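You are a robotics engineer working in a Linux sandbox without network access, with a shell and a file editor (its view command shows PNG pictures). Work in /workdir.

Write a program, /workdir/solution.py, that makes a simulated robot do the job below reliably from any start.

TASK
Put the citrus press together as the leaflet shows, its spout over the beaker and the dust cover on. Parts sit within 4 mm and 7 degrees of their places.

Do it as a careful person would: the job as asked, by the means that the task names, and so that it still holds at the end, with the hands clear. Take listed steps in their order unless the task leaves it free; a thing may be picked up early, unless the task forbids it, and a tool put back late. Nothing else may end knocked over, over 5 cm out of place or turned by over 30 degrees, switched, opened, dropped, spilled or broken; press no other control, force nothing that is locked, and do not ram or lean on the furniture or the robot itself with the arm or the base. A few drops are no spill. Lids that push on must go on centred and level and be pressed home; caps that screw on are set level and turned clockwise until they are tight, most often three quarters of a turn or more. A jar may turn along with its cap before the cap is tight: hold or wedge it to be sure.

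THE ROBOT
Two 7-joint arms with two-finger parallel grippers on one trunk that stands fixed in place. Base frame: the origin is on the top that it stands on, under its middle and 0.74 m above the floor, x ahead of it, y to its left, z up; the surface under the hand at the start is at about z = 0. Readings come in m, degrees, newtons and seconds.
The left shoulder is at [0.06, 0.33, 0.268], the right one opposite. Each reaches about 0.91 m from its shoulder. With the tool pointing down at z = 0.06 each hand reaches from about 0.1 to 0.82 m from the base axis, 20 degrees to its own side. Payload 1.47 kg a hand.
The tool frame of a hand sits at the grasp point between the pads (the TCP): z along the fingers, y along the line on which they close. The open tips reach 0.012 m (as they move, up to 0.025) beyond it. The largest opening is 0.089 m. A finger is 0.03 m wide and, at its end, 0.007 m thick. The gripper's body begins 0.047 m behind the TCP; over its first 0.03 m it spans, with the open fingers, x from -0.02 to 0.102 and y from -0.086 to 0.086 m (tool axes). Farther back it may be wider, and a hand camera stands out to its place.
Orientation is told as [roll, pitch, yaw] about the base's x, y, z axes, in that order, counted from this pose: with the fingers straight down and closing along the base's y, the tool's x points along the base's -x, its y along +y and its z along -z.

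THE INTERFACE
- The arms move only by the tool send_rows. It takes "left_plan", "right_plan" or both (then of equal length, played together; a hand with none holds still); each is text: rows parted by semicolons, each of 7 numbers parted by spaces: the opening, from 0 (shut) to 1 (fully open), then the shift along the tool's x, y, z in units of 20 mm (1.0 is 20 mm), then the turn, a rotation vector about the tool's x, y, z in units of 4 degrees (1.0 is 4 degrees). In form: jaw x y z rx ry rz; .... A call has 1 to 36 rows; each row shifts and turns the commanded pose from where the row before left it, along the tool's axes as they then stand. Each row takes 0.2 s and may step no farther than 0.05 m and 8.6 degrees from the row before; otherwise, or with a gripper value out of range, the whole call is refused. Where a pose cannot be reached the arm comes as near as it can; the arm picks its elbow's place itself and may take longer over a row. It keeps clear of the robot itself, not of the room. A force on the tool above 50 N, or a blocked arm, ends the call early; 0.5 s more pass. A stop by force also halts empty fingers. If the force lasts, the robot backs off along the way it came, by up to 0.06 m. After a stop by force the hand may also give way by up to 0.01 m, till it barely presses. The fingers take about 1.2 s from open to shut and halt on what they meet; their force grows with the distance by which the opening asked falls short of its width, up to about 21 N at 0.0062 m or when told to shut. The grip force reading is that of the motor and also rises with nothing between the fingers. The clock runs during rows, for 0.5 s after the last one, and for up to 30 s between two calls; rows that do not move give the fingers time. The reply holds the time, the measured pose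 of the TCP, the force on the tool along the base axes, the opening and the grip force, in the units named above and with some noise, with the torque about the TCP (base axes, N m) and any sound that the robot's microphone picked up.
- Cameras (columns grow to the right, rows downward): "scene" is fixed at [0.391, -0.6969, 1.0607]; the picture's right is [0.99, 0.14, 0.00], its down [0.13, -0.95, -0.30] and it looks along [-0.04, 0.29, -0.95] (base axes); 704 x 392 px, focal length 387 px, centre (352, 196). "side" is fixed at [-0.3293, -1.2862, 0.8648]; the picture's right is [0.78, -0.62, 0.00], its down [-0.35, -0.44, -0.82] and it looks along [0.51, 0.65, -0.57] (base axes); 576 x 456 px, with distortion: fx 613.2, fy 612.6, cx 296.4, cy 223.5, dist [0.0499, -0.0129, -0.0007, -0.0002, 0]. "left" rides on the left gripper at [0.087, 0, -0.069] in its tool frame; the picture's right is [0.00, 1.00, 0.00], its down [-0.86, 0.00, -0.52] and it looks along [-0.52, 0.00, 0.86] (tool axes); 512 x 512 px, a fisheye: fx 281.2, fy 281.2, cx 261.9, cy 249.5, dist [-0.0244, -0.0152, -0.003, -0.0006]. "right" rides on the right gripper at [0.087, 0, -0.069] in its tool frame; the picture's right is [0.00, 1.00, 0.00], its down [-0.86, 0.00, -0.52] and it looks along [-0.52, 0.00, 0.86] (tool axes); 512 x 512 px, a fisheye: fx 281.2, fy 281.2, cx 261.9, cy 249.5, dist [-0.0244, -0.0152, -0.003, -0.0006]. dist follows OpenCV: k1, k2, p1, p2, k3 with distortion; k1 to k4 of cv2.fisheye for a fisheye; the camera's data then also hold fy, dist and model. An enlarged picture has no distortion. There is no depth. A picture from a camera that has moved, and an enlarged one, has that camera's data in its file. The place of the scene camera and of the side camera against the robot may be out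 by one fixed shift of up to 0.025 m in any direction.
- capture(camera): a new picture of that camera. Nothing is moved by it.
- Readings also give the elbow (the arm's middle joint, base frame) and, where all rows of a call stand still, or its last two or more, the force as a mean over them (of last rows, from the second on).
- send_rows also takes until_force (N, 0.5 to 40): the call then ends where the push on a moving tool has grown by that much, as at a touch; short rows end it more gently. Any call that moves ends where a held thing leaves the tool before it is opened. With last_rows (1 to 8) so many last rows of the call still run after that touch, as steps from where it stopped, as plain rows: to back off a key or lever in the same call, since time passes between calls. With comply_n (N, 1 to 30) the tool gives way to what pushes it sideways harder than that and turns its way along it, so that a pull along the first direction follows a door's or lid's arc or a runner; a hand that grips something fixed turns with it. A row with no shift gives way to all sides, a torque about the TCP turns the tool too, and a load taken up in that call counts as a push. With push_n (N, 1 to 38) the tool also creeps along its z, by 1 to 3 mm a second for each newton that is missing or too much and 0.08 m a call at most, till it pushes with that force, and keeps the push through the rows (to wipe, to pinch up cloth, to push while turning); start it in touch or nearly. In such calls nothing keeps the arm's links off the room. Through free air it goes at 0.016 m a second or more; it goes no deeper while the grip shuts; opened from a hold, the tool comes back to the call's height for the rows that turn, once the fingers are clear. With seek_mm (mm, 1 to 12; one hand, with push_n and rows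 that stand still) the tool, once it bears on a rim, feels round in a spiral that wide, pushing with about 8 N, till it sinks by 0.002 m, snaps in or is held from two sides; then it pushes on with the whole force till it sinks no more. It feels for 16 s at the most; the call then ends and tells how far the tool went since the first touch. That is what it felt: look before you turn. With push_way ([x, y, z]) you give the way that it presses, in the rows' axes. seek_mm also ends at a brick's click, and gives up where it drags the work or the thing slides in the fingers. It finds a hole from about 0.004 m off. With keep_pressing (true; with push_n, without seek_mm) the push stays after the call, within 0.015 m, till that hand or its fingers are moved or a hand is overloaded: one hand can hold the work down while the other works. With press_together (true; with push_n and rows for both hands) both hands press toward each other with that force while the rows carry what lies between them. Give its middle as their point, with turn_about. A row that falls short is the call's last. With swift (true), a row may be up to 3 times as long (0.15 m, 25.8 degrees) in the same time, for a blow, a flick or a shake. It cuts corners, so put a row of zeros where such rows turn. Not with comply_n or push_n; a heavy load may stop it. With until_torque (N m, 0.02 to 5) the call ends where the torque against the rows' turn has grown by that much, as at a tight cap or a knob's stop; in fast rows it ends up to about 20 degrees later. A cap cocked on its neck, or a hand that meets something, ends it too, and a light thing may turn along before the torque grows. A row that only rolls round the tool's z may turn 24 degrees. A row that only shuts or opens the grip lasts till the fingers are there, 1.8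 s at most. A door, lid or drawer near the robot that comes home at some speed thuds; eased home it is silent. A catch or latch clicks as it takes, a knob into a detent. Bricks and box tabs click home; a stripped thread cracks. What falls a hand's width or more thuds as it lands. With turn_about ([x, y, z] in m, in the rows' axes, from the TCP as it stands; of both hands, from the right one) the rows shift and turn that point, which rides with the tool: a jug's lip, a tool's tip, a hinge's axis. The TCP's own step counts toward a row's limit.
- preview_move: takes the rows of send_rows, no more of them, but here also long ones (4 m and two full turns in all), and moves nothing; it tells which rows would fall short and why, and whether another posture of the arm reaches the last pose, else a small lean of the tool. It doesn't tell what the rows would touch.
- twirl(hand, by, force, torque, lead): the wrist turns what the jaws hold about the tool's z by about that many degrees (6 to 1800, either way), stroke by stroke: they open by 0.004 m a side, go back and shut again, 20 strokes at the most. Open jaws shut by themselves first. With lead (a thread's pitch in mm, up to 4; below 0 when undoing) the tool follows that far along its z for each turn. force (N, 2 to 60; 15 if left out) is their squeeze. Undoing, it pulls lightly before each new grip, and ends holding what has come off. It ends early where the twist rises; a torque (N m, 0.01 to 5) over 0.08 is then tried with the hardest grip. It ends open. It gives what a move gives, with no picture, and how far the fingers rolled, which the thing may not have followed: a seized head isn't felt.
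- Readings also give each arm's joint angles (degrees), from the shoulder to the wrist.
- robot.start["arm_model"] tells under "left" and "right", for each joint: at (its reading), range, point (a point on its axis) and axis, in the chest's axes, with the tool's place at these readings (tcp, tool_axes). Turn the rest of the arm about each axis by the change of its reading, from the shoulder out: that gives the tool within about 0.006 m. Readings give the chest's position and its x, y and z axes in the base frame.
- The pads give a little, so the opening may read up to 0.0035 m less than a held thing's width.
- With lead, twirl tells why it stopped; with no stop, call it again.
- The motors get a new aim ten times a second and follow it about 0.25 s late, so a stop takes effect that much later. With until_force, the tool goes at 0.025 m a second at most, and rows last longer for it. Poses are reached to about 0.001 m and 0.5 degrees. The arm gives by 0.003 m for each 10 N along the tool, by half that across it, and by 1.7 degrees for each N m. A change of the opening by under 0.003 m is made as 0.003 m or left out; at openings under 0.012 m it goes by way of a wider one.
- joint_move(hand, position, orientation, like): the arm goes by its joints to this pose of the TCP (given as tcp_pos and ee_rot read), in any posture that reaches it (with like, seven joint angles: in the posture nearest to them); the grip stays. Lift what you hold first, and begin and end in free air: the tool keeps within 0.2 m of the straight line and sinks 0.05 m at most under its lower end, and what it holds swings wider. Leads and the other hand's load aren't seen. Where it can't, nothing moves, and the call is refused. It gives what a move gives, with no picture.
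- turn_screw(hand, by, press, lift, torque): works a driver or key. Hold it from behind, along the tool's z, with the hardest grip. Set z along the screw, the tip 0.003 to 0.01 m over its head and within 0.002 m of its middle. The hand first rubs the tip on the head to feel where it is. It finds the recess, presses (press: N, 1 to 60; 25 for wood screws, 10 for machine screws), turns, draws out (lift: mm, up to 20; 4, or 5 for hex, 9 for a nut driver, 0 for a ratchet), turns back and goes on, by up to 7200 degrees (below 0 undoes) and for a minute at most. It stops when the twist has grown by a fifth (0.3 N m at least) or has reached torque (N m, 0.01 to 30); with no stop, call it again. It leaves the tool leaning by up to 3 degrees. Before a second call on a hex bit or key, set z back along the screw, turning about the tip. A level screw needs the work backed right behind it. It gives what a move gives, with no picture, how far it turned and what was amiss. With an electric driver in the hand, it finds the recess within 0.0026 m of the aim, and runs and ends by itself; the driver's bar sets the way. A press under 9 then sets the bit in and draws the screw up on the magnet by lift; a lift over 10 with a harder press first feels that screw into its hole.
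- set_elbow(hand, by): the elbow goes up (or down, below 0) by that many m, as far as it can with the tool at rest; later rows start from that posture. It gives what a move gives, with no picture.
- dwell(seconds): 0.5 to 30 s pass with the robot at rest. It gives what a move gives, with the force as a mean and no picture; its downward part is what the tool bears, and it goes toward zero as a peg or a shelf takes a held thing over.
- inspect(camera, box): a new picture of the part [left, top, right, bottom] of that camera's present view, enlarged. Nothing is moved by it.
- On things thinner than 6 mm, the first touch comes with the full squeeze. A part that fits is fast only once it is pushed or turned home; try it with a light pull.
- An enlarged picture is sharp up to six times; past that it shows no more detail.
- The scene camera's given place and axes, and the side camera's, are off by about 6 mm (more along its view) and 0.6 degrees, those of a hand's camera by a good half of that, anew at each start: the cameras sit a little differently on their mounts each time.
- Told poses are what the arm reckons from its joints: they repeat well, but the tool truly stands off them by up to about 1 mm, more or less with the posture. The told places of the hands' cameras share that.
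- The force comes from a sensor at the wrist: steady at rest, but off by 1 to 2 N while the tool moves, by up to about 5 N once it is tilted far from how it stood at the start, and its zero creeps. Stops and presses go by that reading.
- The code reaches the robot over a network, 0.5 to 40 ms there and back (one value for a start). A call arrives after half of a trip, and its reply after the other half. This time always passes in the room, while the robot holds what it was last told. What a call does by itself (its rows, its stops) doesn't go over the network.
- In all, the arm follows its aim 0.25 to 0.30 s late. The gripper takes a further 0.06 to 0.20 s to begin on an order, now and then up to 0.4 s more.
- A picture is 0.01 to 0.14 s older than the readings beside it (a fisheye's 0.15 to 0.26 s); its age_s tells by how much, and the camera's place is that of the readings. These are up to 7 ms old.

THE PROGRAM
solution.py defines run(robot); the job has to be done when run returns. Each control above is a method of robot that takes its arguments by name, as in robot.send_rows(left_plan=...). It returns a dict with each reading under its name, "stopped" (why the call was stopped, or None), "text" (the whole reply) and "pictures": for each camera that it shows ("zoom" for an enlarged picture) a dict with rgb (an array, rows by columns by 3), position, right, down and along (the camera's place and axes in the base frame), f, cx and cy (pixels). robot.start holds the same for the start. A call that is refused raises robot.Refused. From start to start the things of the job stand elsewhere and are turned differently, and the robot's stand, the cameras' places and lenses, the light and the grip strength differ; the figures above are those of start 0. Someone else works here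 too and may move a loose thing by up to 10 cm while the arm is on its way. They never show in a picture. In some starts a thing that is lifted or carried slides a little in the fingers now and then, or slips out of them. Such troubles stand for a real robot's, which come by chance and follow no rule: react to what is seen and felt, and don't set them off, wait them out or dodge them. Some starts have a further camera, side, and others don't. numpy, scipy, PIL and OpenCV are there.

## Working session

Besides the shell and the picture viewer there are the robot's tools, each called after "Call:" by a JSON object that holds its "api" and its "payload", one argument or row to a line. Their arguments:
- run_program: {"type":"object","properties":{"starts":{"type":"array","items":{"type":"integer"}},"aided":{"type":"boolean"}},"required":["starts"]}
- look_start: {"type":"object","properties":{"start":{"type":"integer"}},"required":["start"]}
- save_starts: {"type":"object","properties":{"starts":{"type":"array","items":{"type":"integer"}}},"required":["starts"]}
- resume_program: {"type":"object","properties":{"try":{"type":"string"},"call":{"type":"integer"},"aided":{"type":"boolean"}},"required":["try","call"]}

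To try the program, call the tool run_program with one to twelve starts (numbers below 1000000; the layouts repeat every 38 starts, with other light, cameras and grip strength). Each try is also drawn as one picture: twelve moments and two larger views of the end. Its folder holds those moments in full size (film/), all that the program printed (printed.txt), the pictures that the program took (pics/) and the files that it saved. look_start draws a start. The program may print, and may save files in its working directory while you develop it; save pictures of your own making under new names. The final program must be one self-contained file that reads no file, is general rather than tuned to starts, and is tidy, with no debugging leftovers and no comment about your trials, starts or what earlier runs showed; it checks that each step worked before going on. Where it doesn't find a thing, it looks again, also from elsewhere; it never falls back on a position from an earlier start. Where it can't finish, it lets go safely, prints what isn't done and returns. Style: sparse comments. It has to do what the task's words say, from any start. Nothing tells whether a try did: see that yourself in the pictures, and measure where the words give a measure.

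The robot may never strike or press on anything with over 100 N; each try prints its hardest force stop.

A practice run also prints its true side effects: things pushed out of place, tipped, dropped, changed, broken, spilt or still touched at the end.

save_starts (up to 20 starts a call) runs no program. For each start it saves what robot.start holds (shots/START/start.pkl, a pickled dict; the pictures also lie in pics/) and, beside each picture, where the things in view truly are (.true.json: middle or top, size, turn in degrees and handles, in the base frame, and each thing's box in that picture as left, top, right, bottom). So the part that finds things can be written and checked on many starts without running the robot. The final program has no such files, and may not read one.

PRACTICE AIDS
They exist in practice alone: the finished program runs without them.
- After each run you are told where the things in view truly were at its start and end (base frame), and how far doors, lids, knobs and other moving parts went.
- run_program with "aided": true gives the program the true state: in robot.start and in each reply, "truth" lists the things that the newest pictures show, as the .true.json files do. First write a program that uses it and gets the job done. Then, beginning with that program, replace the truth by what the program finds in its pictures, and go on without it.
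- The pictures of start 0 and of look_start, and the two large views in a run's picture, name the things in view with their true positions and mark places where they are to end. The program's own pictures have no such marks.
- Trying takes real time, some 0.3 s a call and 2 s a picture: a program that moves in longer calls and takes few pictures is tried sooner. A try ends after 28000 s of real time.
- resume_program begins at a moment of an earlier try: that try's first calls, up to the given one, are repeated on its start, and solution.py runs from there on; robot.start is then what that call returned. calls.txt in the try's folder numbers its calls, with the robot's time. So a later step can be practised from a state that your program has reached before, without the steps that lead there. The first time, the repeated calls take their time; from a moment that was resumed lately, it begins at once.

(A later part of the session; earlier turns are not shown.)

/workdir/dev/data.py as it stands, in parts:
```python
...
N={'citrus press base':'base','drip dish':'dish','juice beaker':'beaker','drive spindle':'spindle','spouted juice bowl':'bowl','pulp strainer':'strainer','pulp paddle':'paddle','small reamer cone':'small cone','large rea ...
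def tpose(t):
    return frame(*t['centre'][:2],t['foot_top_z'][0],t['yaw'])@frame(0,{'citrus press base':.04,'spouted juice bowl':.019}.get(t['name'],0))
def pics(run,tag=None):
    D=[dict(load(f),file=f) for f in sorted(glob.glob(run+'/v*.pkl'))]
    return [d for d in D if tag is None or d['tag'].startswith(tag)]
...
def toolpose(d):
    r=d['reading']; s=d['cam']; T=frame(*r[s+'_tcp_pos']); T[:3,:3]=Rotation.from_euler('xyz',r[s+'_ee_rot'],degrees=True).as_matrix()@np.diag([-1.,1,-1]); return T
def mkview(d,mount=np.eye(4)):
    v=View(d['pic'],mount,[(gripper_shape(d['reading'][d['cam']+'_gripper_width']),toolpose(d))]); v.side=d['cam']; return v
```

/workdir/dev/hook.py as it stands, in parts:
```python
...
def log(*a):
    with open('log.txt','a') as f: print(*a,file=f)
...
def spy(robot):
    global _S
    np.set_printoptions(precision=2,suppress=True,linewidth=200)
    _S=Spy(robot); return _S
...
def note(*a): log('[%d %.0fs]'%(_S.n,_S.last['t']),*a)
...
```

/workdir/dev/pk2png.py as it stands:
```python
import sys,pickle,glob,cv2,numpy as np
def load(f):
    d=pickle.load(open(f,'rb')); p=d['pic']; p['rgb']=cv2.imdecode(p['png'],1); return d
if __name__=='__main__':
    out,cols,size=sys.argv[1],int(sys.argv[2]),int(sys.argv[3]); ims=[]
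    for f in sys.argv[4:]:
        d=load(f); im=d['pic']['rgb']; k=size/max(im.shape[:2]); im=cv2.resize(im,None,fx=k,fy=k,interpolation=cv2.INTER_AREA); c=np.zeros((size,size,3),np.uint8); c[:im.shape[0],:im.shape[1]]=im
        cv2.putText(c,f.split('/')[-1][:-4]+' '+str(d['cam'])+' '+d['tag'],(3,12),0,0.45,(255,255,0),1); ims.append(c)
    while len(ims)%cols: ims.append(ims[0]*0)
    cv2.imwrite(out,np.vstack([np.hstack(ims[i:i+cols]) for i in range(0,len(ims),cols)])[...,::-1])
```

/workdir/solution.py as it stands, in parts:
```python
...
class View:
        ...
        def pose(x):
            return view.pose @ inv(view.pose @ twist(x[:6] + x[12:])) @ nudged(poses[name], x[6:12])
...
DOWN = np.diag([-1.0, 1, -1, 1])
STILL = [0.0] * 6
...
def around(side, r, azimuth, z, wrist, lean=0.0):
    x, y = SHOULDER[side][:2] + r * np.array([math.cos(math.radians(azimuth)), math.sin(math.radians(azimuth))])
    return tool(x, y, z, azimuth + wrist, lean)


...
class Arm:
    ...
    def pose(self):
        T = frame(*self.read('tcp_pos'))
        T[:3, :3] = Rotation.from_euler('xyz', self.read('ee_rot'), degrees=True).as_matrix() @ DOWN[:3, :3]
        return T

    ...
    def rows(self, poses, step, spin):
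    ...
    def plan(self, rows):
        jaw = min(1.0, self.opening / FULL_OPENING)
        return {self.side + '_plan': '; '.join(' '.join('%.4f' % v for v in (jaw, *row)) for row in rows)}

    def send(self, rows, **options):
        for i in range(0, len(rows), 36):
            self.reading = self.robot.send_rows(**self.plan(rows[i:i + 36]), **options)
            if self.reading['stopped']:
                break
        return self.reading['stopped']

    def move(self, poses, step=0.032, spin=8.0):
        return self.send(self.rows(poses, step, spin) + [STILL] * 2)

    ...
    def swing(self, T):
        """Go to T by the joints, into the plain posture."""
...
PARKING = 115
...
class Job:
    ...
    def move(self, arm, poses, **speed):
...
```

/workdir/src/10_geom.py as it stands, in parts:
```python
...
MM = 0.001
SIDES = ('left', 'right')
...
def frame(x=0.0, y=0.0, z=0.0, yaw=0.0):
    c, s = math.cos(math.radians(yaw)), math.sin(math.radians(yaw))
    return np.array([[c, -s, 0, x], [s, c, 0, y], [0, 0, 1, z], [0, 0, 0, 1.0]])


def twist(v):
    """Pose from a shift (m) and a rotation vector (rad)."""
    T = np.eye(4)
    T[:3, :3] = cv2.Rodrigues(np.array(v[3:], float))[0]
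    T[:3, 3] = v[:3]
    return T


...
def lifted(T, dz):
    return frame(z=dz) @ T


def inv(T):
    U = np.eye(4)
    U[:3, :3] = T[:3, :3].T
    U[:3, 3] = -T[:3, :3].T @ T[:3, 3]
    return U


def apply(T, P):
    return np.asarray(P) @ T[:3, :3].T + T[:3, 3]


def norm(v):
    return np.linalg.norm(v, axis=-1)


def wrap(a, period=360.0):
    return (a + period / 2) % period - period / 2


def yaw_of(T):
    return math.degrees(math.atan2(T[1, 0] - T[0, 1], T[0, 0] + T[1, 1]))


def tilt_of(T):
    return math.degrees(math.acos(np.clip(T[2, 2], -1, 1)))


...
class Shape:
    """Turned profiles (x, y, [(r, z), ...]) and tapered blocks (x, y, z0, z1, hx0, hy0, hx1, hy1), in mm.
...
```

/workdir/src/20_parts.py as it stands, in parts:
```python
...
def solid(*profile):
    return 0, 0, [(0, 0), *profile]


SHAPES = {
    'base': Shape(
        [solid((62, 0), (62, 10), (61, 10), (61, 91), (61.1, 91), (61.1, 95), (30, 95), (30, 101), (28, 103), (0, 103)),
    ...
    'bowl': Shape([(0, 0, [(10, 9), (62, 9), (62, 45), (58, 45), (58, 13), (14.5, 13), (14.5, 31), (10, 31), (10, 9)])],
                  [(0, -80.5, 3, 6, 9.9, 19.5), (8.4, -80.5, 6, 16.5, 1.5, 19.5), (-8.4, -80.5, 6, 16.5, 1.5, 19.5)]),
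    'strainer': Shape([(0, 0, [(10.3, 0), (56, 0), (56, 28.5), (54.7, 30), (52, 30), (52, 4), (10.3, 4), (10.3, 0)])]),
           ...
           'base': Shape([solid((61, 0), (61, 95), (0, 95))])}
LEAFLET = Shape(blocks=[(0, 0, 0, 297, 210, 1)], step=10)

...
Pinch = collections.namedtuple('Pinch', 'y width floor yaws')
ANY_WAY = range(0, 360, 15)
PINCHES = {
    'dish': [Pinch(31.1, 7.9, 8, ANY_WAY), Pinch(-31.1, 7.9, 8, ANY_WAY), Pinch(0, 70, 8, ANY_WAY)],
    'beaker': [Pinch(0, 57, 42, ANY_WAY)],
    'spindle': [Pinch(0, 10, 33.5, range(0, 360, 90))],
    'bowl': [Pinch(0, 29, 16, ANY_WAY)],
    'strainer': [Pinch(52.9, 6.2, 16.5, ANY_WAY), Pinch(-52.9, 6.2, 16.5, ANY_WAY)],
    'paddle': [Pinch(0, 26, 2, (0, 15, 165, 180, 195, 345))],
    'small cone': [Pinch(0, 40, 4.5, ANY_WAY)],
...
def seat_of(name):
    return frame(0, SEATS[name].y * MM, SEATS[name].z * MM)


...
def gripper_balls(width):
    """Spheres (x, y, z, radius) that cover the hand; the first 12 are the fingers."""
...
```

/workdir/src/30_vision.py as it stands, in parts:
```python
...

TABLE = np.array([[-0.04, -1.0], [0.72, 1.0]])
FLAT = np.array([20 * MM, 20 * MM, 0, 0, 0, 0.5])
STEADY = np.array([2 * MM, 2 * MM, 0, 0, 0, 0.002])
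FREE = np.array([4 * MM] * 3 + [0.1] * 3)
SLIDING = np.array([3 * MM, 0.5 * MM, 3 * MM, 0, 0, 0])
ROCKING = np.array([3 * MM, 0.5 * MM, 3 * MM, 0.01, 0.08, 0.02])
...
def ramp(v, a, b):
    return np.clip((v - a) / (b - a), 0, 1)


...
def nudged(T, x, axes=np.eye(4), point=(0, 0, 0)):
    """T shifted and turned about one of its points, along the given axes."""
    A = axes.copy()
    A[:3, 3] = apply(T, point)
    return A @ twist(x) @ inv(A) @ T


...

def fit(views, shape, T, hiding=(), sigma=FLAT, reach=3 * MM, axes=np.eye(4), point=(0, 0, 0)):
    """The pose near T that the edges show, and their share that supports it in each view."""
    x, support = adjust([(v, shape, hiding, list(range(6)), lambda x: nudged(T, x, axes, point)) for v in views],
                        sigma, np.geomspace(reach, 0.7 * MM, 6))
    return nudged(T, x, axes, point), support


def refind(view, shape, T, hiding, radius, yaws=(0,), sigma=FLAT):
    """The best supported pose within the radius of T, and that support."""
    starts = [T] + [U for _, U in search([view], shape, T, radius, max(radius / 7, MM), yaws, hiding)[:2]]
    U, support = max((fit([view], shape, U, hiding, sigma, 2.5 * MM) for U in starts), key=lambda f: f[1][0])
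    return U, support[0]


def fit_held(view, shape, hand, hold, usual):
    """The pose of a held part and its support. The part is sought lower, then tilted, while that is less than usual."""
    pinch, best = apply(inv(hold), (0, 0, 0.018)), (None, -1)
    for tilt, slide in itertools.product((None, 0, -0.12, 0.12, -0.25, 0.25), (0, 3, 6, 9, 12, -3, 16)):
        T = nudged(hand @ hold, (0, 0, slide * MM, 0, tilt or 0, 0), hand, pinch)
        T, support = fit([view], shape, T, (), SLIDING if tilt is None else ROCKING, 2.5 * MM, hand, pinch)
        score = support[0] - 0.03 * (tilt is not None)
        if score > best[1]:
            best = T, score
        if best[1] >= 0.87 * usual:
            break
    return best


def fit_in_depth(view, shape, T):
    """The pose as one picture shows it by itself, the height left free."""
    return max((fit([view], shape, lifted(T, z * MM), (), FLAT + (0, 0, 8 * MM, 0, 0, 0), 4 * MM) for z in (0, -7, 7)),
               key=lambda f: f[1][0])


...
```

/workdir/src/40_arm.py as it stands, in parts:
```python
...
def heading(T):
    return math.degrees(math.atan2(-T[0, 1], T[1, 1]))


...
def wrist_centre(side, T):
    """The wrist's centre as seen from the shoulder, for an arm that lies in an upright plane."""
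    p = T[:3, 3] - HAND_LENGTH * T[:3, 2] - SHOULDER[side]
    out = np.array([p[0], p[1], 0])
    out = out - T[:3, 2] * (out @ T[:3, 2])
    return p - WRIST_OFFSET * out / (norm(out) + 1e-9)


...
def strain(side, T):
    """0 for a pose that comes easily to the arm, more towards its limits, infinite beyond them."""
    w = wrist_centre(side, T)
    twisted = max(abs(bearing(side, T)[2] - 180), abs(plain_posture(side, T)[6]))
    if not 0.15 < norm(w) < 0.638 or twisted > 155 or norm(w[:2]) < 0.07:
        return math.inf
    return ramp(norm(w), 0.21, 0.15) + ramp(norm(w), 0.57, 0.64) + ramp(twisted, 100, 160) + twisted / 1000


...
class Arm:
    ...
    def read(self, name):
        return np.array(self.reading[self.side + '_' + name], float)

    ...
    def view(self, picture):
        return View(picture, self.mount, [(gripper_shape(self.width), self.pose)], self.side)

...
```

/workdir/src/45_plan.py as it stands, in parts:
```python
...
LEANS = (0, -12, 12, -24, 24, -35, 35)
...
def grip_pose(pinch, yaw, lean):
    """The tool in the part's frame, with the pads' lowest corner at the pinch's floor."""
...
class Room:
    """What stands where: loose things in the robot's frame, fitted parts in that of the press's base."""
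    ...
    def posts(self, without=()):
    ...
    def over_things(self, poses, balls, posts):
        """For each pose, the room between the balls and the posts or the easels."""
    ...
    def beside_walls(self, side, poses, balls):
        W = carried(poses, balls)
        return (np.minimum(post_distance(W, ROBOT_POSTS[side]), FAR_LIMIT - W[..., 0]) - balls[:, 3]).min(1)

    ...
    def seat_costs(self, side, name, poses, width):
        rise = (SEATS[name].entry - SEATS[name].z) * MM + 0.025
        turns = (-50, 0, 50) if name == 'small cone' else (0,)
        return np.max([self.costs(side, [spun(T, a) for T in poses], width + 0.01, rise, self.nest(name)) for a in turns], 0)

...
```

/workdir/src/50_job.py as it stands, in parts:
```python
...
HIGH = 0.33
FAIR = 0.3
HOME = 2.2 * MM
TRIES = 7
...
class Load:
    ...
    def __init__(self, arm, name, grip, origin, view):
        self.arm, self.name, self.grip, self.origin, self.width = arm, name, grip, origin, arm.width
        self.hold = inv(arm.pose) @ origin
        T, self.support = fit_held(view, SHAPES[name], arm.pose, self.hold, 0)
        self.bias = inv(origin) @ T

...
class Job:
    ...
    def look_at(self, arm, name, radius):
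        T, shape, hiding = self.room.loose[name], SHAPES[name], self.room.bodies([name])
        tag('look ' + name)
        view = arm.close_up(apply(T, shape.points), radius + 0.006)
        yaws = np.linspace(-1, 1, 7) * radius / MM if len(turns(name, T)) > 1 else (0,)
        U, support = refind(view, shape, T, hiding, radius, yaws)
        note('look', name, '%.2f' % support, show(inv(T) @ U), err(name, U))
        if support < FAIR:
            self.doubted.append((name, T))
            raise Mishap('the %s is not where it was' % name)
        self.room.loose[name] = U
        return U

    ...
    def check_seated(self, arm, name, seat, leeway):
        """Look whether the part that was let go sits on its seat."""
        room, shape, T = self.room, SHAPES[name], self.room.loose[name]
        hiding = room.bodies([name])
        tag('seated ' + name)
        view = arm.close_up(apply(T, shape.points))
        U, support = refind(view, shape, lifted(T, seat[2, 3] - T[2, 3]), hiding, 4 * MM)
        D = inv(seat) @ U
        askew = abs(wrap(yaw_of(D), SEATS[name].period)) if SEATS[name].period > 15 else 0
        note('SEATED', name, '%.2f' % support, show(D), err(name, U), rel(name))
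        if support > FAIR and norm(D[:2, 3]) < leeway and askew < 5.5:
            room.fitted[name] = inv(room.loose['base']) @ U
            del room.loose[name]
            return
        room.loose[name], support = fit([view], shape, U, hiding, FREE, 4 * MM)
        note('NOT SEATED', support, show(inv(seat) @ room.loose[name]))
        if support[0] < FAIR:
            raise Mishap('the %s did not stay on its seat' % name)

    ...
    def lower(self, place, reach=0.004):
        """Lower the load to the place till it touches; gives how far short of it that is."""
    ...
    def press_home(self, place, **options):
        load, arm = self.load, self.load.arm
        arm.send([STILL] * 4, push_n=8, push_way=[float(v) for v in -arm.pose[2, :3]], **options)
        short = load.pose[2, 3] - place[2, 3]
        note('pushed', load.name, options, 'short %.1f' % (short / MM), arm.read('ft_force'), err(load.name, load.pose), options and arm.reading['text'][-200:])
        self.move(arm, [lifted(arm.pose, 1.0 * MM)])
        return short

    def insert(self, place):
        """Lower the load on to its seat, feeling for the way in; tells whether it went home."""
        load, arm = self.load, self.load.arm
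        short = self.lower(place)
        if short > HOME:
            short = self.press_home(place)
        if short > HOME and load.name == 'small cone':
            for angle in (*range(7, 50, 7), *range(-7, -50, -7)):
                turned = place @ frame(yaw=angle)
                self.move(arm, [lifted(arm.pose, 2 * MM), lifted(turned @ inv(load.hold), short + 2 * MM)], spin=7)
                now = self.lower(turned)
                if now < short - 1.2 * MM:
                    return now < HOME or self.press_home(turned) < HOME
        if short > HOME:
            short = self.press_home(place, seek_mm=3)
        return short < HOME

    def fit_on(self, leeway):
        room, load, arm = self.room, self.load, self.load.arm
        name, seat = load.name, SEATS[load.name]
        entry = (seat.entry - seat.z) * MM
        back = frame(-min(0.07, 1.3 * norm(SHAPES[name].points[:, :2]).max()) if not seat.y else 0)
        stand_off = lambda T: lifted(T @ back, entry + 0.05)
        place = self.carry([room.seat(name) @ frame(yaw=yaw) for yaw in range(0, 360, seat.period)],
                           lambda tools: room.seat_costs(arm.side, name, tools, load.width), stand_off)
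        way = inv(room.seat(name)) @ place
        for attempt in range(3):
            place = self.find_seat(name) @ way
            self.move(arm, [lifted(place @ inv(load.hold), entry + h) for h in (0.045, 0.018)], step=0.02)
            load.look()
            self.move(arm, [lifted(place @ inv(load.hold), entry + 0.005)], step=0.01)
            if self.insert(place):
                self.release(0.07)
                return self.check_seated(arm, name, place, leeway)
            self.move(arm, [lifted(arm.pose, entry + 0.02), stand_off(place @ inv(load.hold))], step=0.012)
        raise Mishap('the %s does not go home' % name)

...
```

View /workdir/tmp/a.png

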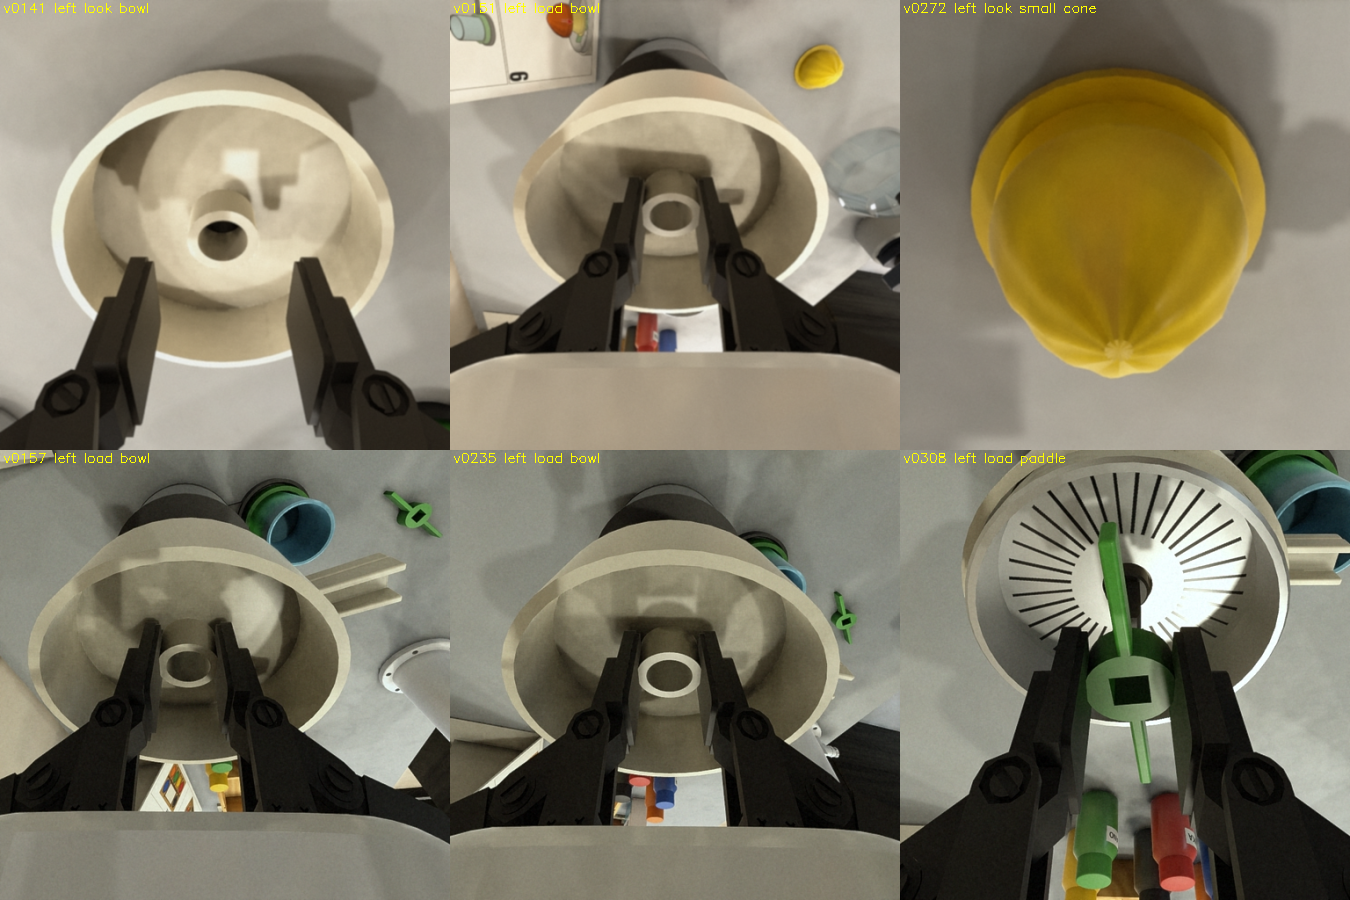

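```bash
cd /workdir; cat > dev/e7.py <<'E'
exec(open('dev/data.py').read())
import json
def truth(s):
    T={}
    for f in glob.glob('shots/%d/pics/*.true.json'%s):
        for t in json.load(open(f))['things']: T[t['name']]=t
    return T
s=13
tr=truth(s); R=Room(); R.loose={N[n]:tpose(t) for n,t in tr.items() if n in N}
for n,T in R.loose.items(): print(n,T[:2,3],round(yaw_of(T)))
for n in ['dish','beaker','spindle','bowl','strainer']: del R.loose[n]; R.fitted[n]=seat_of(n)
P=R.loose['paddle']; pinch=PINCHES['paddle'][0]
for side in SIDES:
  for lean in LEANS:
    o=[]
    for yaw in (-30,-15,0,15,30,150,165,180,195,210):
        T=P@grip_pose(pinch,yaw,lean); b=gripper_balls(0.042)
        o.append('%s/%.0f/%.0f/%.0f'%('%.1f'%max(strain(side,T),strain(side,lifted(T,.11))),1e3*R.beside_walls(side,[T],b)[0],1e3*R.over_things([T],b,R.posts(['paddle']))[0],1e3*norm(wrist_centre(side,lifted(T,.11)))))
    print(side,lean,*o)
E
python3 dev/e7.py
```

```text
base [ 0.311 -0.358] 89
dish [ 0.333 -0.138] -146
beaker [ 0.421 -0.51 ] 105
spindle [ 0.224 -0.267] 81
bowl [ 0.513 -0.108] 94
strainer [0.283 0.001] -113
paddle [ 0.185 -0.396] -116
small cone [ 0.332 -0.521] -63
large cone [ 0.4   -0.686] 161
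cover [ 0.177 -0.53 ] -171
left 0 inf/-57/-28/671 inf/-70/-9/671 inf/-73/14/671 inf/-61/7/671 inf/-54/-1/671 inf/-57/6/671 inf/-70/13/671 inf/-73/18/671 inf/-61/7/671 inf/-54/-1/671
left -12 inf/-47/-37/650 inf/-62/-12/638 1.7/-74/0/629 inf/-71/0/622 inf/-71/-4/619 inf/-68/18/694 inf/-75/15/706 inf/-66/-1/715 inf/-52/-1/722 inf/-38/-1/725
left 12 inf/-68/-15/694 inf/-75/-1/706 inf/-66/16/715 inf/-52/14/722 inf/-38/3/725 inf/-47/-13/650 inf/-62/-1/638 0.9/-74/0/629 0.8/-71/0/622 0.7/-71/-4/619
left -24 1.2/-40/-41/632 1.2/-52/-20/609 1.2/-68/-15/590 inf/-78/-6/577 inf/-71/-6/571 inf/-76/11/718 inf/-73/2/741 inf/-58/-20/760 inf/-43/-22/772 inf/-37/-22/779
left 24 inf/-76/4/718 inf/-73/11/741 inf/-58/11/760 inf/-43/7/772 inf/-37/7/779 1.0/-40/-28/632 0.6/-52/-20/609 0.3/-68/-15/590 0.1/-78/-6/577 0.0/-71/-6/571
left -35 1.0/-36/-44/618 0.8/-44/-37/584 0.9/-58/-23/557 inf/-75/-11/539 inf/-77/-7/530 inf/-80/3/742 inf/-64/-0/775 inf/-48/-31/801 inf/-36/-44/819 inf/-35/-44/828
left 35 inf/-80/3/742 inf/-64/8/775 inf/-48/-7/801 inf/-36/-10/819 inf/-35/-10/828 0.8/-36/-44/618 0.3/-44/-37/584 0.0/-58/-23/557 0.0/-75/-11/539 0.0/-77/-7/530
right 0 inf/17/-28/133 inf/9/-9/133 inf/6/14/133 inf/10/7/133 inf/19/-1/133 inf/17/6/133 inf/9/13/133 inf/6/18/133 inf/10/7/133 inf/19/-1/133
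right -12 inf/24/-37/157 inf/13/-12/148 inf/6/0/139 inf/6/0/129 inf/9/-4/119 inf/10/18/122 inf/6/15/131 inf/7/-1/141 inf/15/-1/150 inf/27/-1/159
right 12 inf/10/-15/122 inf/6/-1/131 inf/7/16/141 inf/15/14/150 inf/27/3/159 inf/24/-13/157 inf/13/-1/148 inf/6/0/139 inf/6/0/129 inf/9/-4/119
right -24 inf/31/-41/184 inf/18/-20/168 inf/8/-15/150 inf/3/-6/132 inf/1/-6/115 inf/4/11/119 inf/4/2/137 inf/10/-20/155 inf/21/-22/172 inf/35/-22/187
right 24 inf/4/4/119 inf/4/11/137 inf/10/11/155 inf/21/7/172 inf/35/7/187 inf/31/-28/184 inf/18/-20/168 inf/8/-15/150 inf/3/-6/132 inf/1/-6/115
right -35 0.6/40/-44/212 0.9/24/-37/191 inf/10/-23/166 inf/1/-11/141 inf/-2/-7/116 inf/-2/3/122 inf/3/-0/147 inf/13/-31/173 0.8/28/-44/196 0.5/44/-44/216
right 35 inf/-2/3/122 inf/3/8/147 inf/13/-7/173 1.7/28/-10/196 inf/44/-10/216 1.5/40/-44/212 1.8/24/-37/191 inf/10/-23/166 inf/1/-11/141 inf/-2/-7/116
```

```bash
cd /workdir; cat > dev/e8.py <<'E'
exec(open('dev/data.py').read())
S=pickle.load(open('shots/13/start.pkl','rb'))
m=S['arm_model']['right']
print(m.keys() if isinstance(m,dict) else type(m))
for k,v in m.items():
    if isinstance(v,list) and isinstance(v[0],dict):
        for j in v: print(j)
    else: print(k,v)
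E
python3 dev/e8.py; python3 - <<'E'
import json,glob,numpy as np
N={'drip dish','juice beaker','drive spindle','spouted juice bowl','pulp strainer','pulp paddle','small reamer cone','large reamer cone','dust cover'}
for s in range(20):
    T={}
    for f in glob.glob('/workdir/shots/%d/pics/*.true.json'%s):
        for t in json.load(open(f))['things']: T[t['name']]=t
    o=[]
    for n,t in T.items():
        if n in N:
            d=min(np.hypot(t['centre'][0]-.06,t['centre'][1]-y) for y in (-.33,.33))
            if d<.215: o.append('%s %.3f'%(n.split()[-1],d))
    print(s,o)
E
```

```text
dict_keys(['at', 'range', 'point', 'axis', 'slides', 'tcp', 'tool_axes'])
at [-79.73, -15.38, -8.01, 120.68, -2.2, 74.57, 93.14]
range [[-175.0, 175.0], [-116.0, 118.0], [-175.0, 175.0], [-3.0, 181.0], [-175.0, 175.0], [-95.0, 178.0], [-175.0, 175.0]]
point [[0.06, -0.33, 0.0], [0.06, -0.33, 0.0], [0.0461, -0.2535, 0.2825], [0.0479, -0.3042, 0.2963], [0.064, -0.6546, 0.2798], [0.064, -0.6546, 0.2798], [0.0682, -0.7304, 0.1828]]
axis [[0.0, 0.0, 1.0], [0.984, 0.1783, 0.0], [-0.0473, 0.2609, 0.9642], [0.9983, 0.0443, 0.037], [0.0526, -0.9625, -0.2662], [0.9985, 0.0546, 0.0], [0.0, 0.0001, -1.0]]
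slides [False, False, False, False, False, False, False]
tcp [0.0682, -0.7304, 0.033]
tool_axes [[-1.0, 0.0002, 0.0], [0.0002, 1.0, 0.0001], [0.0, 0.0001, -1.0]]
0 ['dish 0.171', 'paddle 0.175', 'cone 0.109']
1 ['strainer 0.161']
2 ['strainer 0.148', 'cone 0.123']
3 ['dish 0.204', 'strainer 0.162', 'cone 0.145']
4 ['dish 0.203']
5 ['spindle 0.149']
6 []
7 ['strainer 0.176', 'paddle 0.177']
8 ['dish 0.148', 'cone 0.194', 'cone 0.183']
9 ['strainer 0.186', 'paddle 0.183']
10 ['cone 0.150']
11 ['beaker 0.160', 'spindle 0.101', 'cone 0.177']
12 ['spindle 0.185', 'cone 0.171']
13 ['spindle 0.176', 'paddle 0.141']
14 ['dish 0.193', 'cone 0.149']
15 ['cone 0.176']
16 ['dish 0.114', 'cone 0.194']
17 ['strainer 0.210', 'cone 0.212', 'cone 0.200']
18 ['spindle 0.144']
19 ['paddle 0.203']
```

```bash
cd /workdir; cat dev/build.sh; cat > tmp/probe.py <<'E'

def run(robot):
    robot = spy(robot)
    arms={s:Arm(robot,s) for s in SIDES}
    for a in arms.values(): a.move([lifted(a.pose, 0.38 - a.pose[2, 3])])
    arms['left'].swing(around('left', 0.56, PARKING, 0.35, 180))
    a=arms['right']; a.opening=0.042
    for wrist in (90,180,270):
        a.swing(around('right',0.3,-28,0.33,wrist))
        log('wrist',wrist,a.read('joint angles') if 'right_joint angles' in a.reading else a.reading.keys())
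        for r in (0.22,0.2,0.18,0.16,0.14,0.12):
            P=[around('right',q,-28,0.3,wrist) for q in np.linspace(0.3,r,6)]+[around('right',r,-28,z,wrist) for z in np.linspace(0.3,0.025,12)]
            t=robot._r.preview_move(**a.plan(a.rows(P,10,100)))['text']
            log(r,t[:420].replace('\n',' '))
    for wrist in (90,270):
      for like in ([-28,-20,0,160,170,-30,0],[-28,-20,0,160,-170,-30,0],[0,-20,0,160,90,30,0],[-60,-20,0,160,-90,30,0]):
        a.swing(around('right',0.3,-28,0.33,wrist))
        T=around('right',0.141,-28,0.22,wrist)
        ang=Rotation.from_matrix(T[:3,:3]@DOWN[:3,:3]).as_euler('xyz',degrees=True)
        try: a.reading=robot.joint_move(hand='right',position=[float(v) for v in T[:3,3]],orientation=[float(v) for v in ang],like=like)
        except robot.Refused as e: continue
        a.send([STILL]*2)
        t=robot._r.preview_move(**a.plan(a.rows([lifted(T,-z) for z in np.linspace(0.02,0.195,10)],10,100)))['text']
        log(wrist,like,a.reading.get('right_joint angles'),a.reading.get('right_elbow'),t[:300].replace('\n',' '))
        a.move([around('right',0.141,-28,0.3,wrist),around('right',0.25,-28,0.33,wrist)])
E
cat src/10* src/20* src/30* src/40* src/45* dev/hook.py tmp/probe.py > solution.py
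```

```text
#!/bin/bash
cd /workdir; cat src/10_geom.py src/20_parts.py src/30_vision.py src/40_arm.py src/45_plan.py dev/hook.py src/5*.py > solution.py; python -m py_compile solution.py && python -m pyflakes solution.py 2>/dev/null; wc -l solution.py
```

Call:
{"api": "run_program", "payload": {
  "starts": [13],
  "aided": true
}}

```text
start 13: the program ran to its end; ended at 61 s after 58 calls; force stops 0; side effects: none; picture: runs/014_start13/film.png
truly, at the start (base frame, m): citrus press base middle [0.351, -0.359, 0.057], turned 89.0 degrees; drip dish middle [0.333, -0.138, 0.01], turned -146.0 degrees; juice beaker middle [0.421, -0.51, 0.033], turned 105.0 degrees; drive spindle middle [0.224, -0.267, 0.027], turned 81.0 degrees; spouted juice bowl middle [0.532, -0.107, 0.023], turned 94.0 degrees; pulp strainer middle [0.283, 0.001, 0.015], turned -113.0 degrees; pulp paddle middle [0.185, -0.396, 0.006], turned -116.0 degrees; small reamer cone middle [0.332, -0.521, 0.019], turned -63.0 degrees; large reamer cone middle [0.4, -0.686, 0.024], turned 161.0 degrees; dust cover middle [0.177, -0.53, 0.043], turned -171.0 degrees; oregano pot middle [0.375, 0.13, 0.043], turned -85.0 degrees; brown mailer left inner wall middle [0.053, -0.917, 0.002], turned to 0.0 degrees (shut 90.0, open 0.0); terracotta sample middle [0.18, -0.9, 0.008], turned -85.0 degrees; brown mailer left wall top middle [0.053, -0.949, 0.002], turned to 0.0 degrees (shut 90.0, open 0.0); paprika pot middle [0.285, 0.13, 0.043], turned -82.0 degrees; turmeric pot middle [0.39, 0.215, 0.043], turned -102.0 degrees
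truly, at the end (base frame, m): citrus press base middle [0.351, -0.359, 0.057], turned 89.0 degrees; drip dish middle [0.333, -0.138, 0.01], turned -146.0 degrees; juice beaker middle [0.421, -0.51, 0.033], turned 105.0 degrees; drive spindle middle [0.224, -0.267, 0.027], turned 81.0 degrees; spouted juice bowl middle [0.532, -0.107, 0.023], turned 94.0 degrees; pulp strainer middle [0.283, 0.001, 0.015], turned -113.0 degrees; pulp paddle middle [0.185, -0.396, 0.006], turned -116.0 degrees; small reamer cone middle [0.332, -0.521, 0.019], turned -63.0 degrees; large reamer cone middle [0.4, -0.686, 0.024], turned 161.0 degrees; dust cover middle [0.177, -0.53, 0.043], turned -171.0 degrees; leaflet middle [0.577, -0.567, 0.133], turned -92.0 degrees
truly, parts that move: brown mailer left inner wall turns from 90 (shut) to 0 (open) degrees: 0 at the start, 0 to 0 on the way, 0 at the end; brown mailer left wall top turns from 90 (shut) to 0 (open) degrees: 0 at the start, 0 to 0 on the way, 0 at the end; brown mailer left outer wall turns from 90 (shut) to 0 (open) degrees: -0 at the start, -0 to -0 on the way, -0 at the end; brown mailer left back ear turns from 90 (shut) to 0 (open) degrees: 0 at the start, 0 to 0 on the way, 0 at the end
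```

```bash
cd /workdir; cat runs/014_start13/log.txt | cut -c1-460
```

```text
wrist 90 [-28.5 -35.    0.5 131.5   0.1  83.4  89.7]
0.22 every row is in reach
0.2 every row is in reach
0.18 every row is in reach
0.16 right hand would fall short: row 17, 18 (row 17: joint 2, 4 at its end (1 is at the shoulder); short by 0.017 m and 0.0 degrees; another posture of the arm reaches the last pose)
0.14 right hand would fall short: row 14, 15, 16, 17, 18 (row 14: the arm would meet the robot's body; short by 0.007 m and 0.0 degrees; no clear posture reaches the last pose from here; it does with the tool turned by [7.0, 13.0, 0.0] degrees about the base axes)
0.12 right hand would fall short: row 9, 10, 11, 12, 13, 14, 15, 16, 17, 18 (row 9: the arm would meet the robot's body; short by 0.015 m and 0.0 degrees; no clear posture reaches the last pose from here; it does with the tool turned by [14.0, 26.0, 0.0] degrees about the base axes)
wrist 180 [-27.7 -35.   -0.2 131.5  -0.1  83.4   0.1]
0.22 every row is in reach
0.2 every row is in reach
0.18 every row is in reach
0.16 right hand would fall short: row 17, 18 (row 17: joint 2, 4 at its end (1 is at the shoulder); short by 0.017 m and 0.0 degrees; another posture of the arm reaches the last pose)
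0.14 right hand would fall short: row 16, 17, 18 (row 16: joint 2, 4 at its end (1 is at the shoulder); short by 0.024 m and 0.0 degrees; another posture of the arm reaches the last pose)
0.12 right hand would fall short: row 11, 12, 13, 14, 15, 16, 17, 18 (row 11: the arm would meet the robot's body; short by 0.014 m and 0.0 degrees; no clear posture reaches the last pose from here; it does with the tool turned by [-4.0, 14.0, 0.0] degrees about the base axes)
wrist 270 [-27.  -35.   -0.8 131.5  -0.4  83.5 -89.6]
0.22 every row is in reach
0.2 every row is in reach
0.18 every row is in reach
0.16 right hand would fall short: row 17, 18 (row 17: joint 2, 4 at its end (1 is at the shoulder); short by 0.017 m and 0.0 degrees; another posture of the arm reaches the last pose)
0.14 right hand would fall short: row 14, 15, 16, 17, 18 (row 14: the arm would meet the robot's body; short by 0.007 m and 0.0 degrees; no clear posture reaches the last pose from here; it does with the tool turned by [7.0, 13.0, 0.0] degrees about the base axes)
0.12 right hand would fall short: row 9, 10, 11, 12, 13, 14, 15, 16, 17, 18 (row 9: the arm would meet the robot's body; short by 0.016 m and 0.0 degrees; no clear posture reaches the last pose from here; it does with the tool turned by [14.0, 26.0, 0.0] degrees about the base axes)
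   [13] joint_move REFUSED it found no way there; nothing moved
90 [-28, -20, 0, 160, -170, -30, 0] [-40.6, -36.1, 7.0, 149.9, -175.4, -65.9, -98.8] [-0.035, -0.2399, 0.536] right hand would fall short: row 6, 7, 8, 9, 10 (row 6: the arm would meet the robot's body; short by 0.018 m and 0.0 degrees; no clear posture reaches the last pose from here; it does with the tool turned by [7.0, 13.0, 0.0] degrees about the base axes)
   [21] joint_move REFUSED it found no way there; nothing moved
90 [-60, -20, 0, 160, -90, 30, 0] [-29.0, -77.7, 0.6, 166.4, 0.7, 91.4, 89.1] [-0.1801, -0.196, 0.3818] right hand would fall short: row 6, 7, 8, 9, 10 (row 6: the arm would meet the robot's body; short by 0.019 m and 0.0 degrees; no clear posture reaches the last pose from here; it does with the tool turned by [7.0, 13.0, 0.0] degrees about the base axes)
   [29] joint_move REFUSED it found no way there; nothing moved
   [32] joint_move REFUSED it found no way there; nothing moved
   [35] joint_move REFUSED it found no way there; nothing moved
   [38] joint_move REFUSED it found no way there; nothing moved
```

```bash
cd /workdir; python3 - <<'E'
import re
def sub(f,a,b,n=1):
    s=open(f).read(); assert s.count(a)>=1,(f,a); open(f,'w').write(s.replace(a,b) if n==0 else s.replace(a,b,n))
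# parts
sub('src/20_parts.py',"""SHAPES = {
""","""SPOUT = [(0, -80.5, 3, 6, 9.9, 19.5), (8.4, -80.5, 6, 16.5, 1.5, 19.5), (-8.4, -80.5, 6, 16.5, 1.5, 19.5)]
SHAPES = {
""")
sub('src/20_parts.py',"""                  [(0, -80.5, 3, 6, 9.9, 19.5), (8.4, -80.5, 6, 16.5, 1.5, 19.5), (-8.4, -80.5, 6, 16.5, 1.5, 19.5)]),""","""                  SPOUT),""")
sub('src/20_parts.py',"""LEAFLET =""","""KEYS = {'bowl': Shape(blocks=SPOUT, step=1.5), 'paddle': SHAPES['paddle']}
LEAFLET =""")
sub('src/20_parts.py',"Pinch(0, 29, 16, ANY_WAY)","Pinch(0, 29, 16, range(30, 151, 15))")
sub('src/20_parts.py',"(0, 15, 165, 180, 195, 345)","(0, 15, 30, 150, 165, 180, 195, 210, 330, 345)")
# vision
sub('src/30_vision.py',"""reach=3 * MM, axes=np.eye(4), point=(0, 0, 0)):
    \"\"\"The pose near T that the edges show, and their share that supports it in each view.\"\"\"
""","""reach=3 * MM, axes=None, point=(0, 0, 0)):
    \"\"\"The pose near T that the edges show, and their share that supports it in each view.\"\"\"
    if axes is None:
        axes = T if tilt_of(T) < 10 else np.eye(4)
""")
s=open('src/30_vision.py').read()
a=s.index('def fit_held'); b=s.index('def fit_in_depth')
s=s[:a]+'''def fit_turn(view, name, T, hiding=()):
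    """T turned about its axis to where the part's spout or blades show, and their support; 1 for other parts."""
    if name not in KEYS or tilt_of(T) > 20:
        return T, 1.0
    hiding = [*hiding, (SHAPES[name], T)] if name == 'bowl' else hiding
    fits = (fit([view], KEYS[name], T @ frame(yaw=a), hiding[:len(hiding) - (name == 'bowl')] + [(HULL, T)] * (name == 'bowl'), TURNING, 2 * MM, T)
            for a in (0, -3, 3, -6, 6, -9, 9, -12, 12))
    U, support = max(fits, key=lambda f: f[1][0])
    return U, support[0]


def fit_held(view, name, hand, hold, usual):
    """The pose of a held part and its support. The part is sought lower, then tilted, while that is less than usual."""
    pinch, best = apply(inv(hold), (0, 0, 0.018)), (None, -1)
    for tilt, slide in itertools.product((None, 0, -0.12, 0.12, -0.25, 0.25), (0, 3, 6, 9, 12, -3, 16)):
        T, sigma = nudged(hand @ hold, (0, 0, slide * MM, 0, tilt or 0, 0), hand, pinch), SLIDING if tilt is None else ROCKING
        for _ in range(1 + (name in KEYS)):
            T, support = fit([view], SHAPES[name], T, (), sigma, 2.5 * MM, hand, pinch)
            T, key = fit_turn(view, name, T)
        score = (support[0] - 0.03 * (tilt is not None)) * (key > FAIR)
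        if score > best[1]:
            best = T, score
        if best[1] >= 0.87 * usual:
            break
    return best


'''+s[b:]
s=s.replace("""    hiding = [*hiding, (SHAPES[name], T)] if name == 'bowl' else hiding
    fits = (fit([view], KEYS[name], T @ frame(yaw=a), hiding[:len(hiding) - (name == 'bowl')] + [(HULL, T)] * (name == 'bowl'), TURNING, 2 * MM, T)
            for a in (0, -3, 3, -6, 6, -9, 9, -12, 12))
""","""    key, hull = KEYS[name]
    fits = (fit([view], key, T @ frame(yaw=a), [*hiding, (hull, T)], TURNING, 2 * MM, T) for a in range(-12, 13, 3))
""")
s=s.replace("FREE = np","TURNING = np.array([0.2 * MM, 0.2 * MM, 0, 0, 0, 0.1])\nFREE = np").replace("TABLE = np.array","FAIR = 0.3\nTABLE = np.array")
open('src/30_vision.py','w').write(s)
sub('src/20_parts.py',"""KEYS = {'bowl': Shape(blocks=SPOUT, step=1.5), 'paddle': SHAPES['paddle']}""",
"""# what shows a part's turn, and the body that may hide it
KEYS = {'bowl': (Shape(blocks=SPOUT, step=1.5), Shape([solid((62, 0), (62, 45), (0, 45))])),
        'paddle': (Shape(blocks=[(0, 0, 0.5, 11.4, 46, 2)], step=1.5), Shape([solid((13, 0), (13, 12), (0, 12))]))}""")
sub('src/40_arm.py',"0.15 < norm(w) < 0.638 or twisted > 155 or norm(w[:2]) < 0.07","0.11 < norm(w) < 0.638 or twisted > 155 or norm(w[:2]) < 0.06")
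sub('src/40_arm.py',"ramp(norm(w), 0.21, 0.15)","1.5 * ramp(norm(w), 0.2, 0.11)")
sub('src/45_plan.py',"(-50, 0, 50)","(0, 50, 100)")
# job
f='src/50_job.py'
sub(f,"FAIR = 0.3\n","")
sub(f,"fit_held(view, SHAPES[name], arm.pose","fit_held(view, name, arm.pose")
sub(f,"fit_held(view, shape, hand,","fit_held(view, self.name, hand,")
sub(f,"""        U, support = refind(view, shape, T, hiding, radius, yaws)
        note('look', name, '%.2f' % support,""","""        U, support = refind(view, shape, T, hiding, radius, yaws)
        U, key = fit_turn(view, name, U, hiding)
        support = min(support, key)
        note('look', name, '%.2f/%.2f' % (support, key),""")
sub(f,"""        D = inv(seat) @ U
""","""        U, key = fit_turn(view, name, U, hiding)
        support, D = min(support, key), inv(seat) @ U
""")
sub(f,"note('SEATED', name, '%.2f' % support,","note('SEATED', name, '%.2f/%.2f' % (support, key),")
sub(f,"askew < 5.5","askew < 4.5")
s=open(f).read()
a=s.index("        if short > HOME:\n            short = self.press_home(place)\n"); b=s.index("    def fit_on")
s=s[:a]+'''        if short > 6 * MM and load.name == 'small cone':
            return self.feel_for_square(place, short)
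        for options in ({}, {'seek_mm': 3}):
            if short > HOME:
                short = self.press_home(place, **options)
        return short < HOME

    def feel_for_square(self, place, rest):
        """Turn the load on step by step till its square socket takes the spindle, then to the middle of its play."""
        load, arm = self.load, self.load.arm
        for _ in range(15):
            place = place @ frame(yaw=6.5)
            self.move(arm, [lifted(arm.pose, 2 * MM), lifted(place @ inv(load.hold), rest + 2 * MM)], spin=7)
            short = self.lower(place)
            if short < rest - 3 * MM:
                self.move(arm, [lifted(place @ frame(yaw=3) @ inv(load.hold), short + MM)], spin=1)
                return short < HOME or self.press_home(place) < HOME
        return False

'''+s[b:]
s=s.replace("""        \"\"\"Lower the load on to its seat, feeling for the way in; tells whether it went home.\"\"\"
        load, arm = self.load, self.load.arm
        short = self.lower(place)
        if short > 6 * MM and load.name""","""        \"\"\"Lower the load on to its seat, feeling for the way in; tells whether it went home.\"\"\"
        short = self.lower(place)
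        if short > 6 * MM and self.load.name""")
open(f,'w').write(s)
E
cat > dev/e9.py <<'E'
exec(open('dev/data.py').read())
M={'013_start4':{'left':(-0.8,1.7,10.3,-0.3,-0.3,0),'right':(-3.9,0.3,-1.4,0,0.2,-0.5)},'013_start6':{'right':(5.4,-3.4,4.1,.2,.3,-.2),'left':(-1.6,.2,6.8,0,.3,0)}}
for run in M:
  for d in pics('runs/'+run):
    name=d['tag'].split(' ',1)[-1]
    if name not in KEYS or d['tag'].startswith('seat '): continue
    m=np.array(M[run][d['cam']]); v=mkview(d,twist([*(m[:3]*MM),*np.radians(m[3:])]))
    t=[t for n,t in d['truth'].items() if N.get(n)==name][0]; T=tpose(t)
    t0=time.time(); U,s=fit([v],SHAPES[name],T,(),FREE); out=[]
    for a in (0,7,40):
        W,k=fit_turn(v,name,U@frame(yaw=a)); out.append('%.1f/%.2f'%(wrap(yaw_of(W)-yaw_of(T)),k))
    print(run,d['file'][-9:],d['tag'],'spout at %.0f'%wrap(yaw_of(T)-heading(toolpose(d))+90),s,out,'%.2fs'%(time.time()-t0))
E
python3 dev/e9.py; python3 dev/t_plan.py 13 0 2 11 16
```

```text
013_start4 v0145.pkl look bowl spout at -76 [0.694] ['-0.2/0.48', '-0.1/0.53', '27.1/0.01'] 0.33s
013_start4 v0147.pkl look bowl spout at -75 [0.641] ['-0.2/0.53', '-4.8/0.25', '27.8/0.00'] 0.31s
013_start4 v0151.pkl ref bowl spout at -74 [0.645] ['0.7/0.37', '-1.1/0.55', '28.0/0.00'] 0.30s
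013_start4 v0157.pkl load bowl spout at -68 [0.553] ['0.7/0.29', '-1.1/0.58', '40.8/0.20'] 0.31s
013_start4 v0168.pkl load bowl spout at -67 [0.208] ['-3.5/0.21', '-3.3/0.21', '39.0/0.17'] 0.30s
013_start4 v0178.pkl load bowl spout at -67 [0.196] ['-5.4/0.43', '-5.3/0.46', '40.0/0.20'] 0.30s
013_start4 v0189.pkl load bowl spout at -67 [0.265] ['-2.2/0.41', '-2.2/0.41', '27.3/0.05'] 0.30s
013_start4 v0223.pkl look bowl spout at -104 [0.686] ['-0.9/0.45', '-0.7/0.48', '44.5/0.01'] 0.31s
013_start4 v0225.pkl look bowl spout at -104 [0.665] ['-1.0/0.52', '-0.9/0.52', '49.0/0.03'] 0.30s
013_start4 v0229.pkl ref bowl spout at -104 [0.713] ['-1.2/0.52', '-1.1/0.52', '36.6/0.01'] 0.29s
013_start4 v0235.pkl load bowl spout at -104 [0.695] ['-0.8/0.43', '-0.8/0.43', '34.1/0.03'] 0.30s
013_start4 v0241.pkl seated bowl spout at -105 [0.657] ['-0.5/0.54', '-0.5/0.53', '31.1/0.11'] 0.31s
013_start4 v0296.pkl look paddle spout at 92 [0.766] ['-0.3/0.70', '-0.3/0.70', '26.7/0.01'] 0.19s
013_start4 v0298.pkl look paddle spout at 90 [0.756] ['-0.4/0.66', '-0.4/0.66', '28.6/0.03'] 0.19s
013_start4 v0302.pkl ref paddle spout at 91 [0.724] ['-0.4/0.57', '-0.4/0.61', '33.9/0.06'] 0.18s
013_start4 v0308.pkl load paddle spout at 98 [0.73] ['-0.8/0.57', '-0.8/0.57', '36.7/0.06'] 0.18s
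013_start4 v0313.pkl seated paddle spout at 98 [0.656] ['-0.9/0.61', '-1.4/0.62', '47.9/0.27'] 0.19s
013_start6 v0139.pkl look bowl spout at 166 [0.739] ['-0.5/0.56', '-0.5/0.55', '27.5/0.00'] 0.29s
013_start6 v0141.pkl look bowl spout at 166 [0.7] ['-12.0/0.00', '-5.0/0.00', '28.0/0.00'] 0.27s
013_start6 v0145.pkl ref bowl spout at 158 [0.719] ['-12.0/0.00', '-5.0/0.00', '28.0/0.00'] 0.27s
013_start6 v0151.pkl load bowl spout at 158 [0.719] ['-12.0/0.00', '-5.0/0.00', '28.0/0.00'] 0.27s
013_start6 v0161.pkl seated bowl spout at 158 [0.697] ['-0.0/0.23', '-0.0/0.23', '43.9/0.07'] 0.28s
013_start6 v0168.pkl look bowl spout at 129 [0.45] ['2.4/0.37', '0.2/0.46', '26.4/0.00'] 0.29s
013_start6 v0170.pkl look bowl spout at 130 [0.406] ['-0.7/0.14', '1.1/0.21', '28.4/0.09'] 0.27s
013_start6 v0174.pkl ref bowl spout at 125 [0.633] ['-12.0/0.00', '-5.0/0.00', '28.0/0.00'] 0.26s
013_start6 v0180.pkl load bowl spout at 125 [0.698] ['-12.0/0.00', '-5.0/0.00', '28.0/0.00'] 0.26s
013_start6 v0186.pkl seated bowl spout at 125 [0.672] ['0.2/0.44', '0.2/0.43', '28.2/0.00'] 0.28s
013_start6 v0193.pkl look bowl spout at 91 [0.647] ['0.1/0.49', '0.1/0.51', '52.3/0.09'] 0.29s
013_start6 v0195.pkl look bowl spout at 92 [0.602] ['0.1/0.49', '0.1/0.49', '31.1/0.02'] 0.28s
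013_start6 v0199.pkl ref bowl spout at 91 [0.625] ['-0.2/0.51', '-0.2/0.51', '27.8/0.00'] 0.28s
013_start6 v0205.pkl load bowl spout at 91 [0.683] ['-0.2/0.56', '-0.2/0.57', '27.8/0.00'] 0.28s
013_start6 v0211.pkl seated bowl spout at 91 [0.627] ['-0.4/0.45', '-0.4/0.45', '39.9/0.02'] 0.29s
013_start6 v0244.pkl look paddle spout at 90 [0.838] ['0.0/0.79', '0.0/0.79', '37.7/0.04'] 0.18s
013_start6 v0246.pkl look paddle spout at 90 [0.832] ['-0.1/0.79', '0.1/0.81', '40.9/0.01'] 0.19s
013_start6 v0250.pkl ref paddle spout at 90 [0.799] ['-0.1/0.78', '0.1/0.80', '46.2/0.03'] 0.18s
013_start6 v0256.pkl load paddle spout at 90 [0.73] ['-0.0/0.66', '-0.0/0.66', '43.1/0.07'] 0.18s
013_start6 v0261.pkl seated paddle spout at 90 [0.734] ['-0.0/0.69', '-0.0/0.69', '51.7/0.25'] 0.19s
13 1s dish R 0.6 | beake R 0.2 | spind R-12 1.8 | bowl R 0.1 | strai R 0.1 | paddl R+24 6.6>(0.48,-0.23) R 0.3 | small R 0.2 | large R 0.2 | cover R 0.5
0 2s dish L 1.1 | beake R 0.4 | spind R 0.3 | bowl R 0.6 | strai R 0.1 | paddl R-12 1.6 | small R-35 3.8>(0.26,-0.13) R 0.2 | large R 0.2 | cover R 0.1
2 1s dish L 1.7 | beake R+12 2.9 | spind R 0.2 | bowl L 0.3 | strai R 0.1 | paddl L 0.3 | small L 0.4 | large L-12 1.8 | cover L 0.0
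11 1s dish R 0.7 | beake L 0.5 | spind R-35 3.8>(0.26,0.14) R 0.1 | bowl R+12 0.9 | strai R 0.2 | paddl R 0.3 | small R 0.2 | large L-12 0.9 | cover R 0.0
16 3s dish R-35 4.4>(0.28,-0.21) L 1.1 | beake R 0.5 | spind R 0.1 | bowl R 0.7 | strai R 0.1 | paddl R 0.3 | small R-12 1.3 | large R-12 0.6 | cover R 0.0
```

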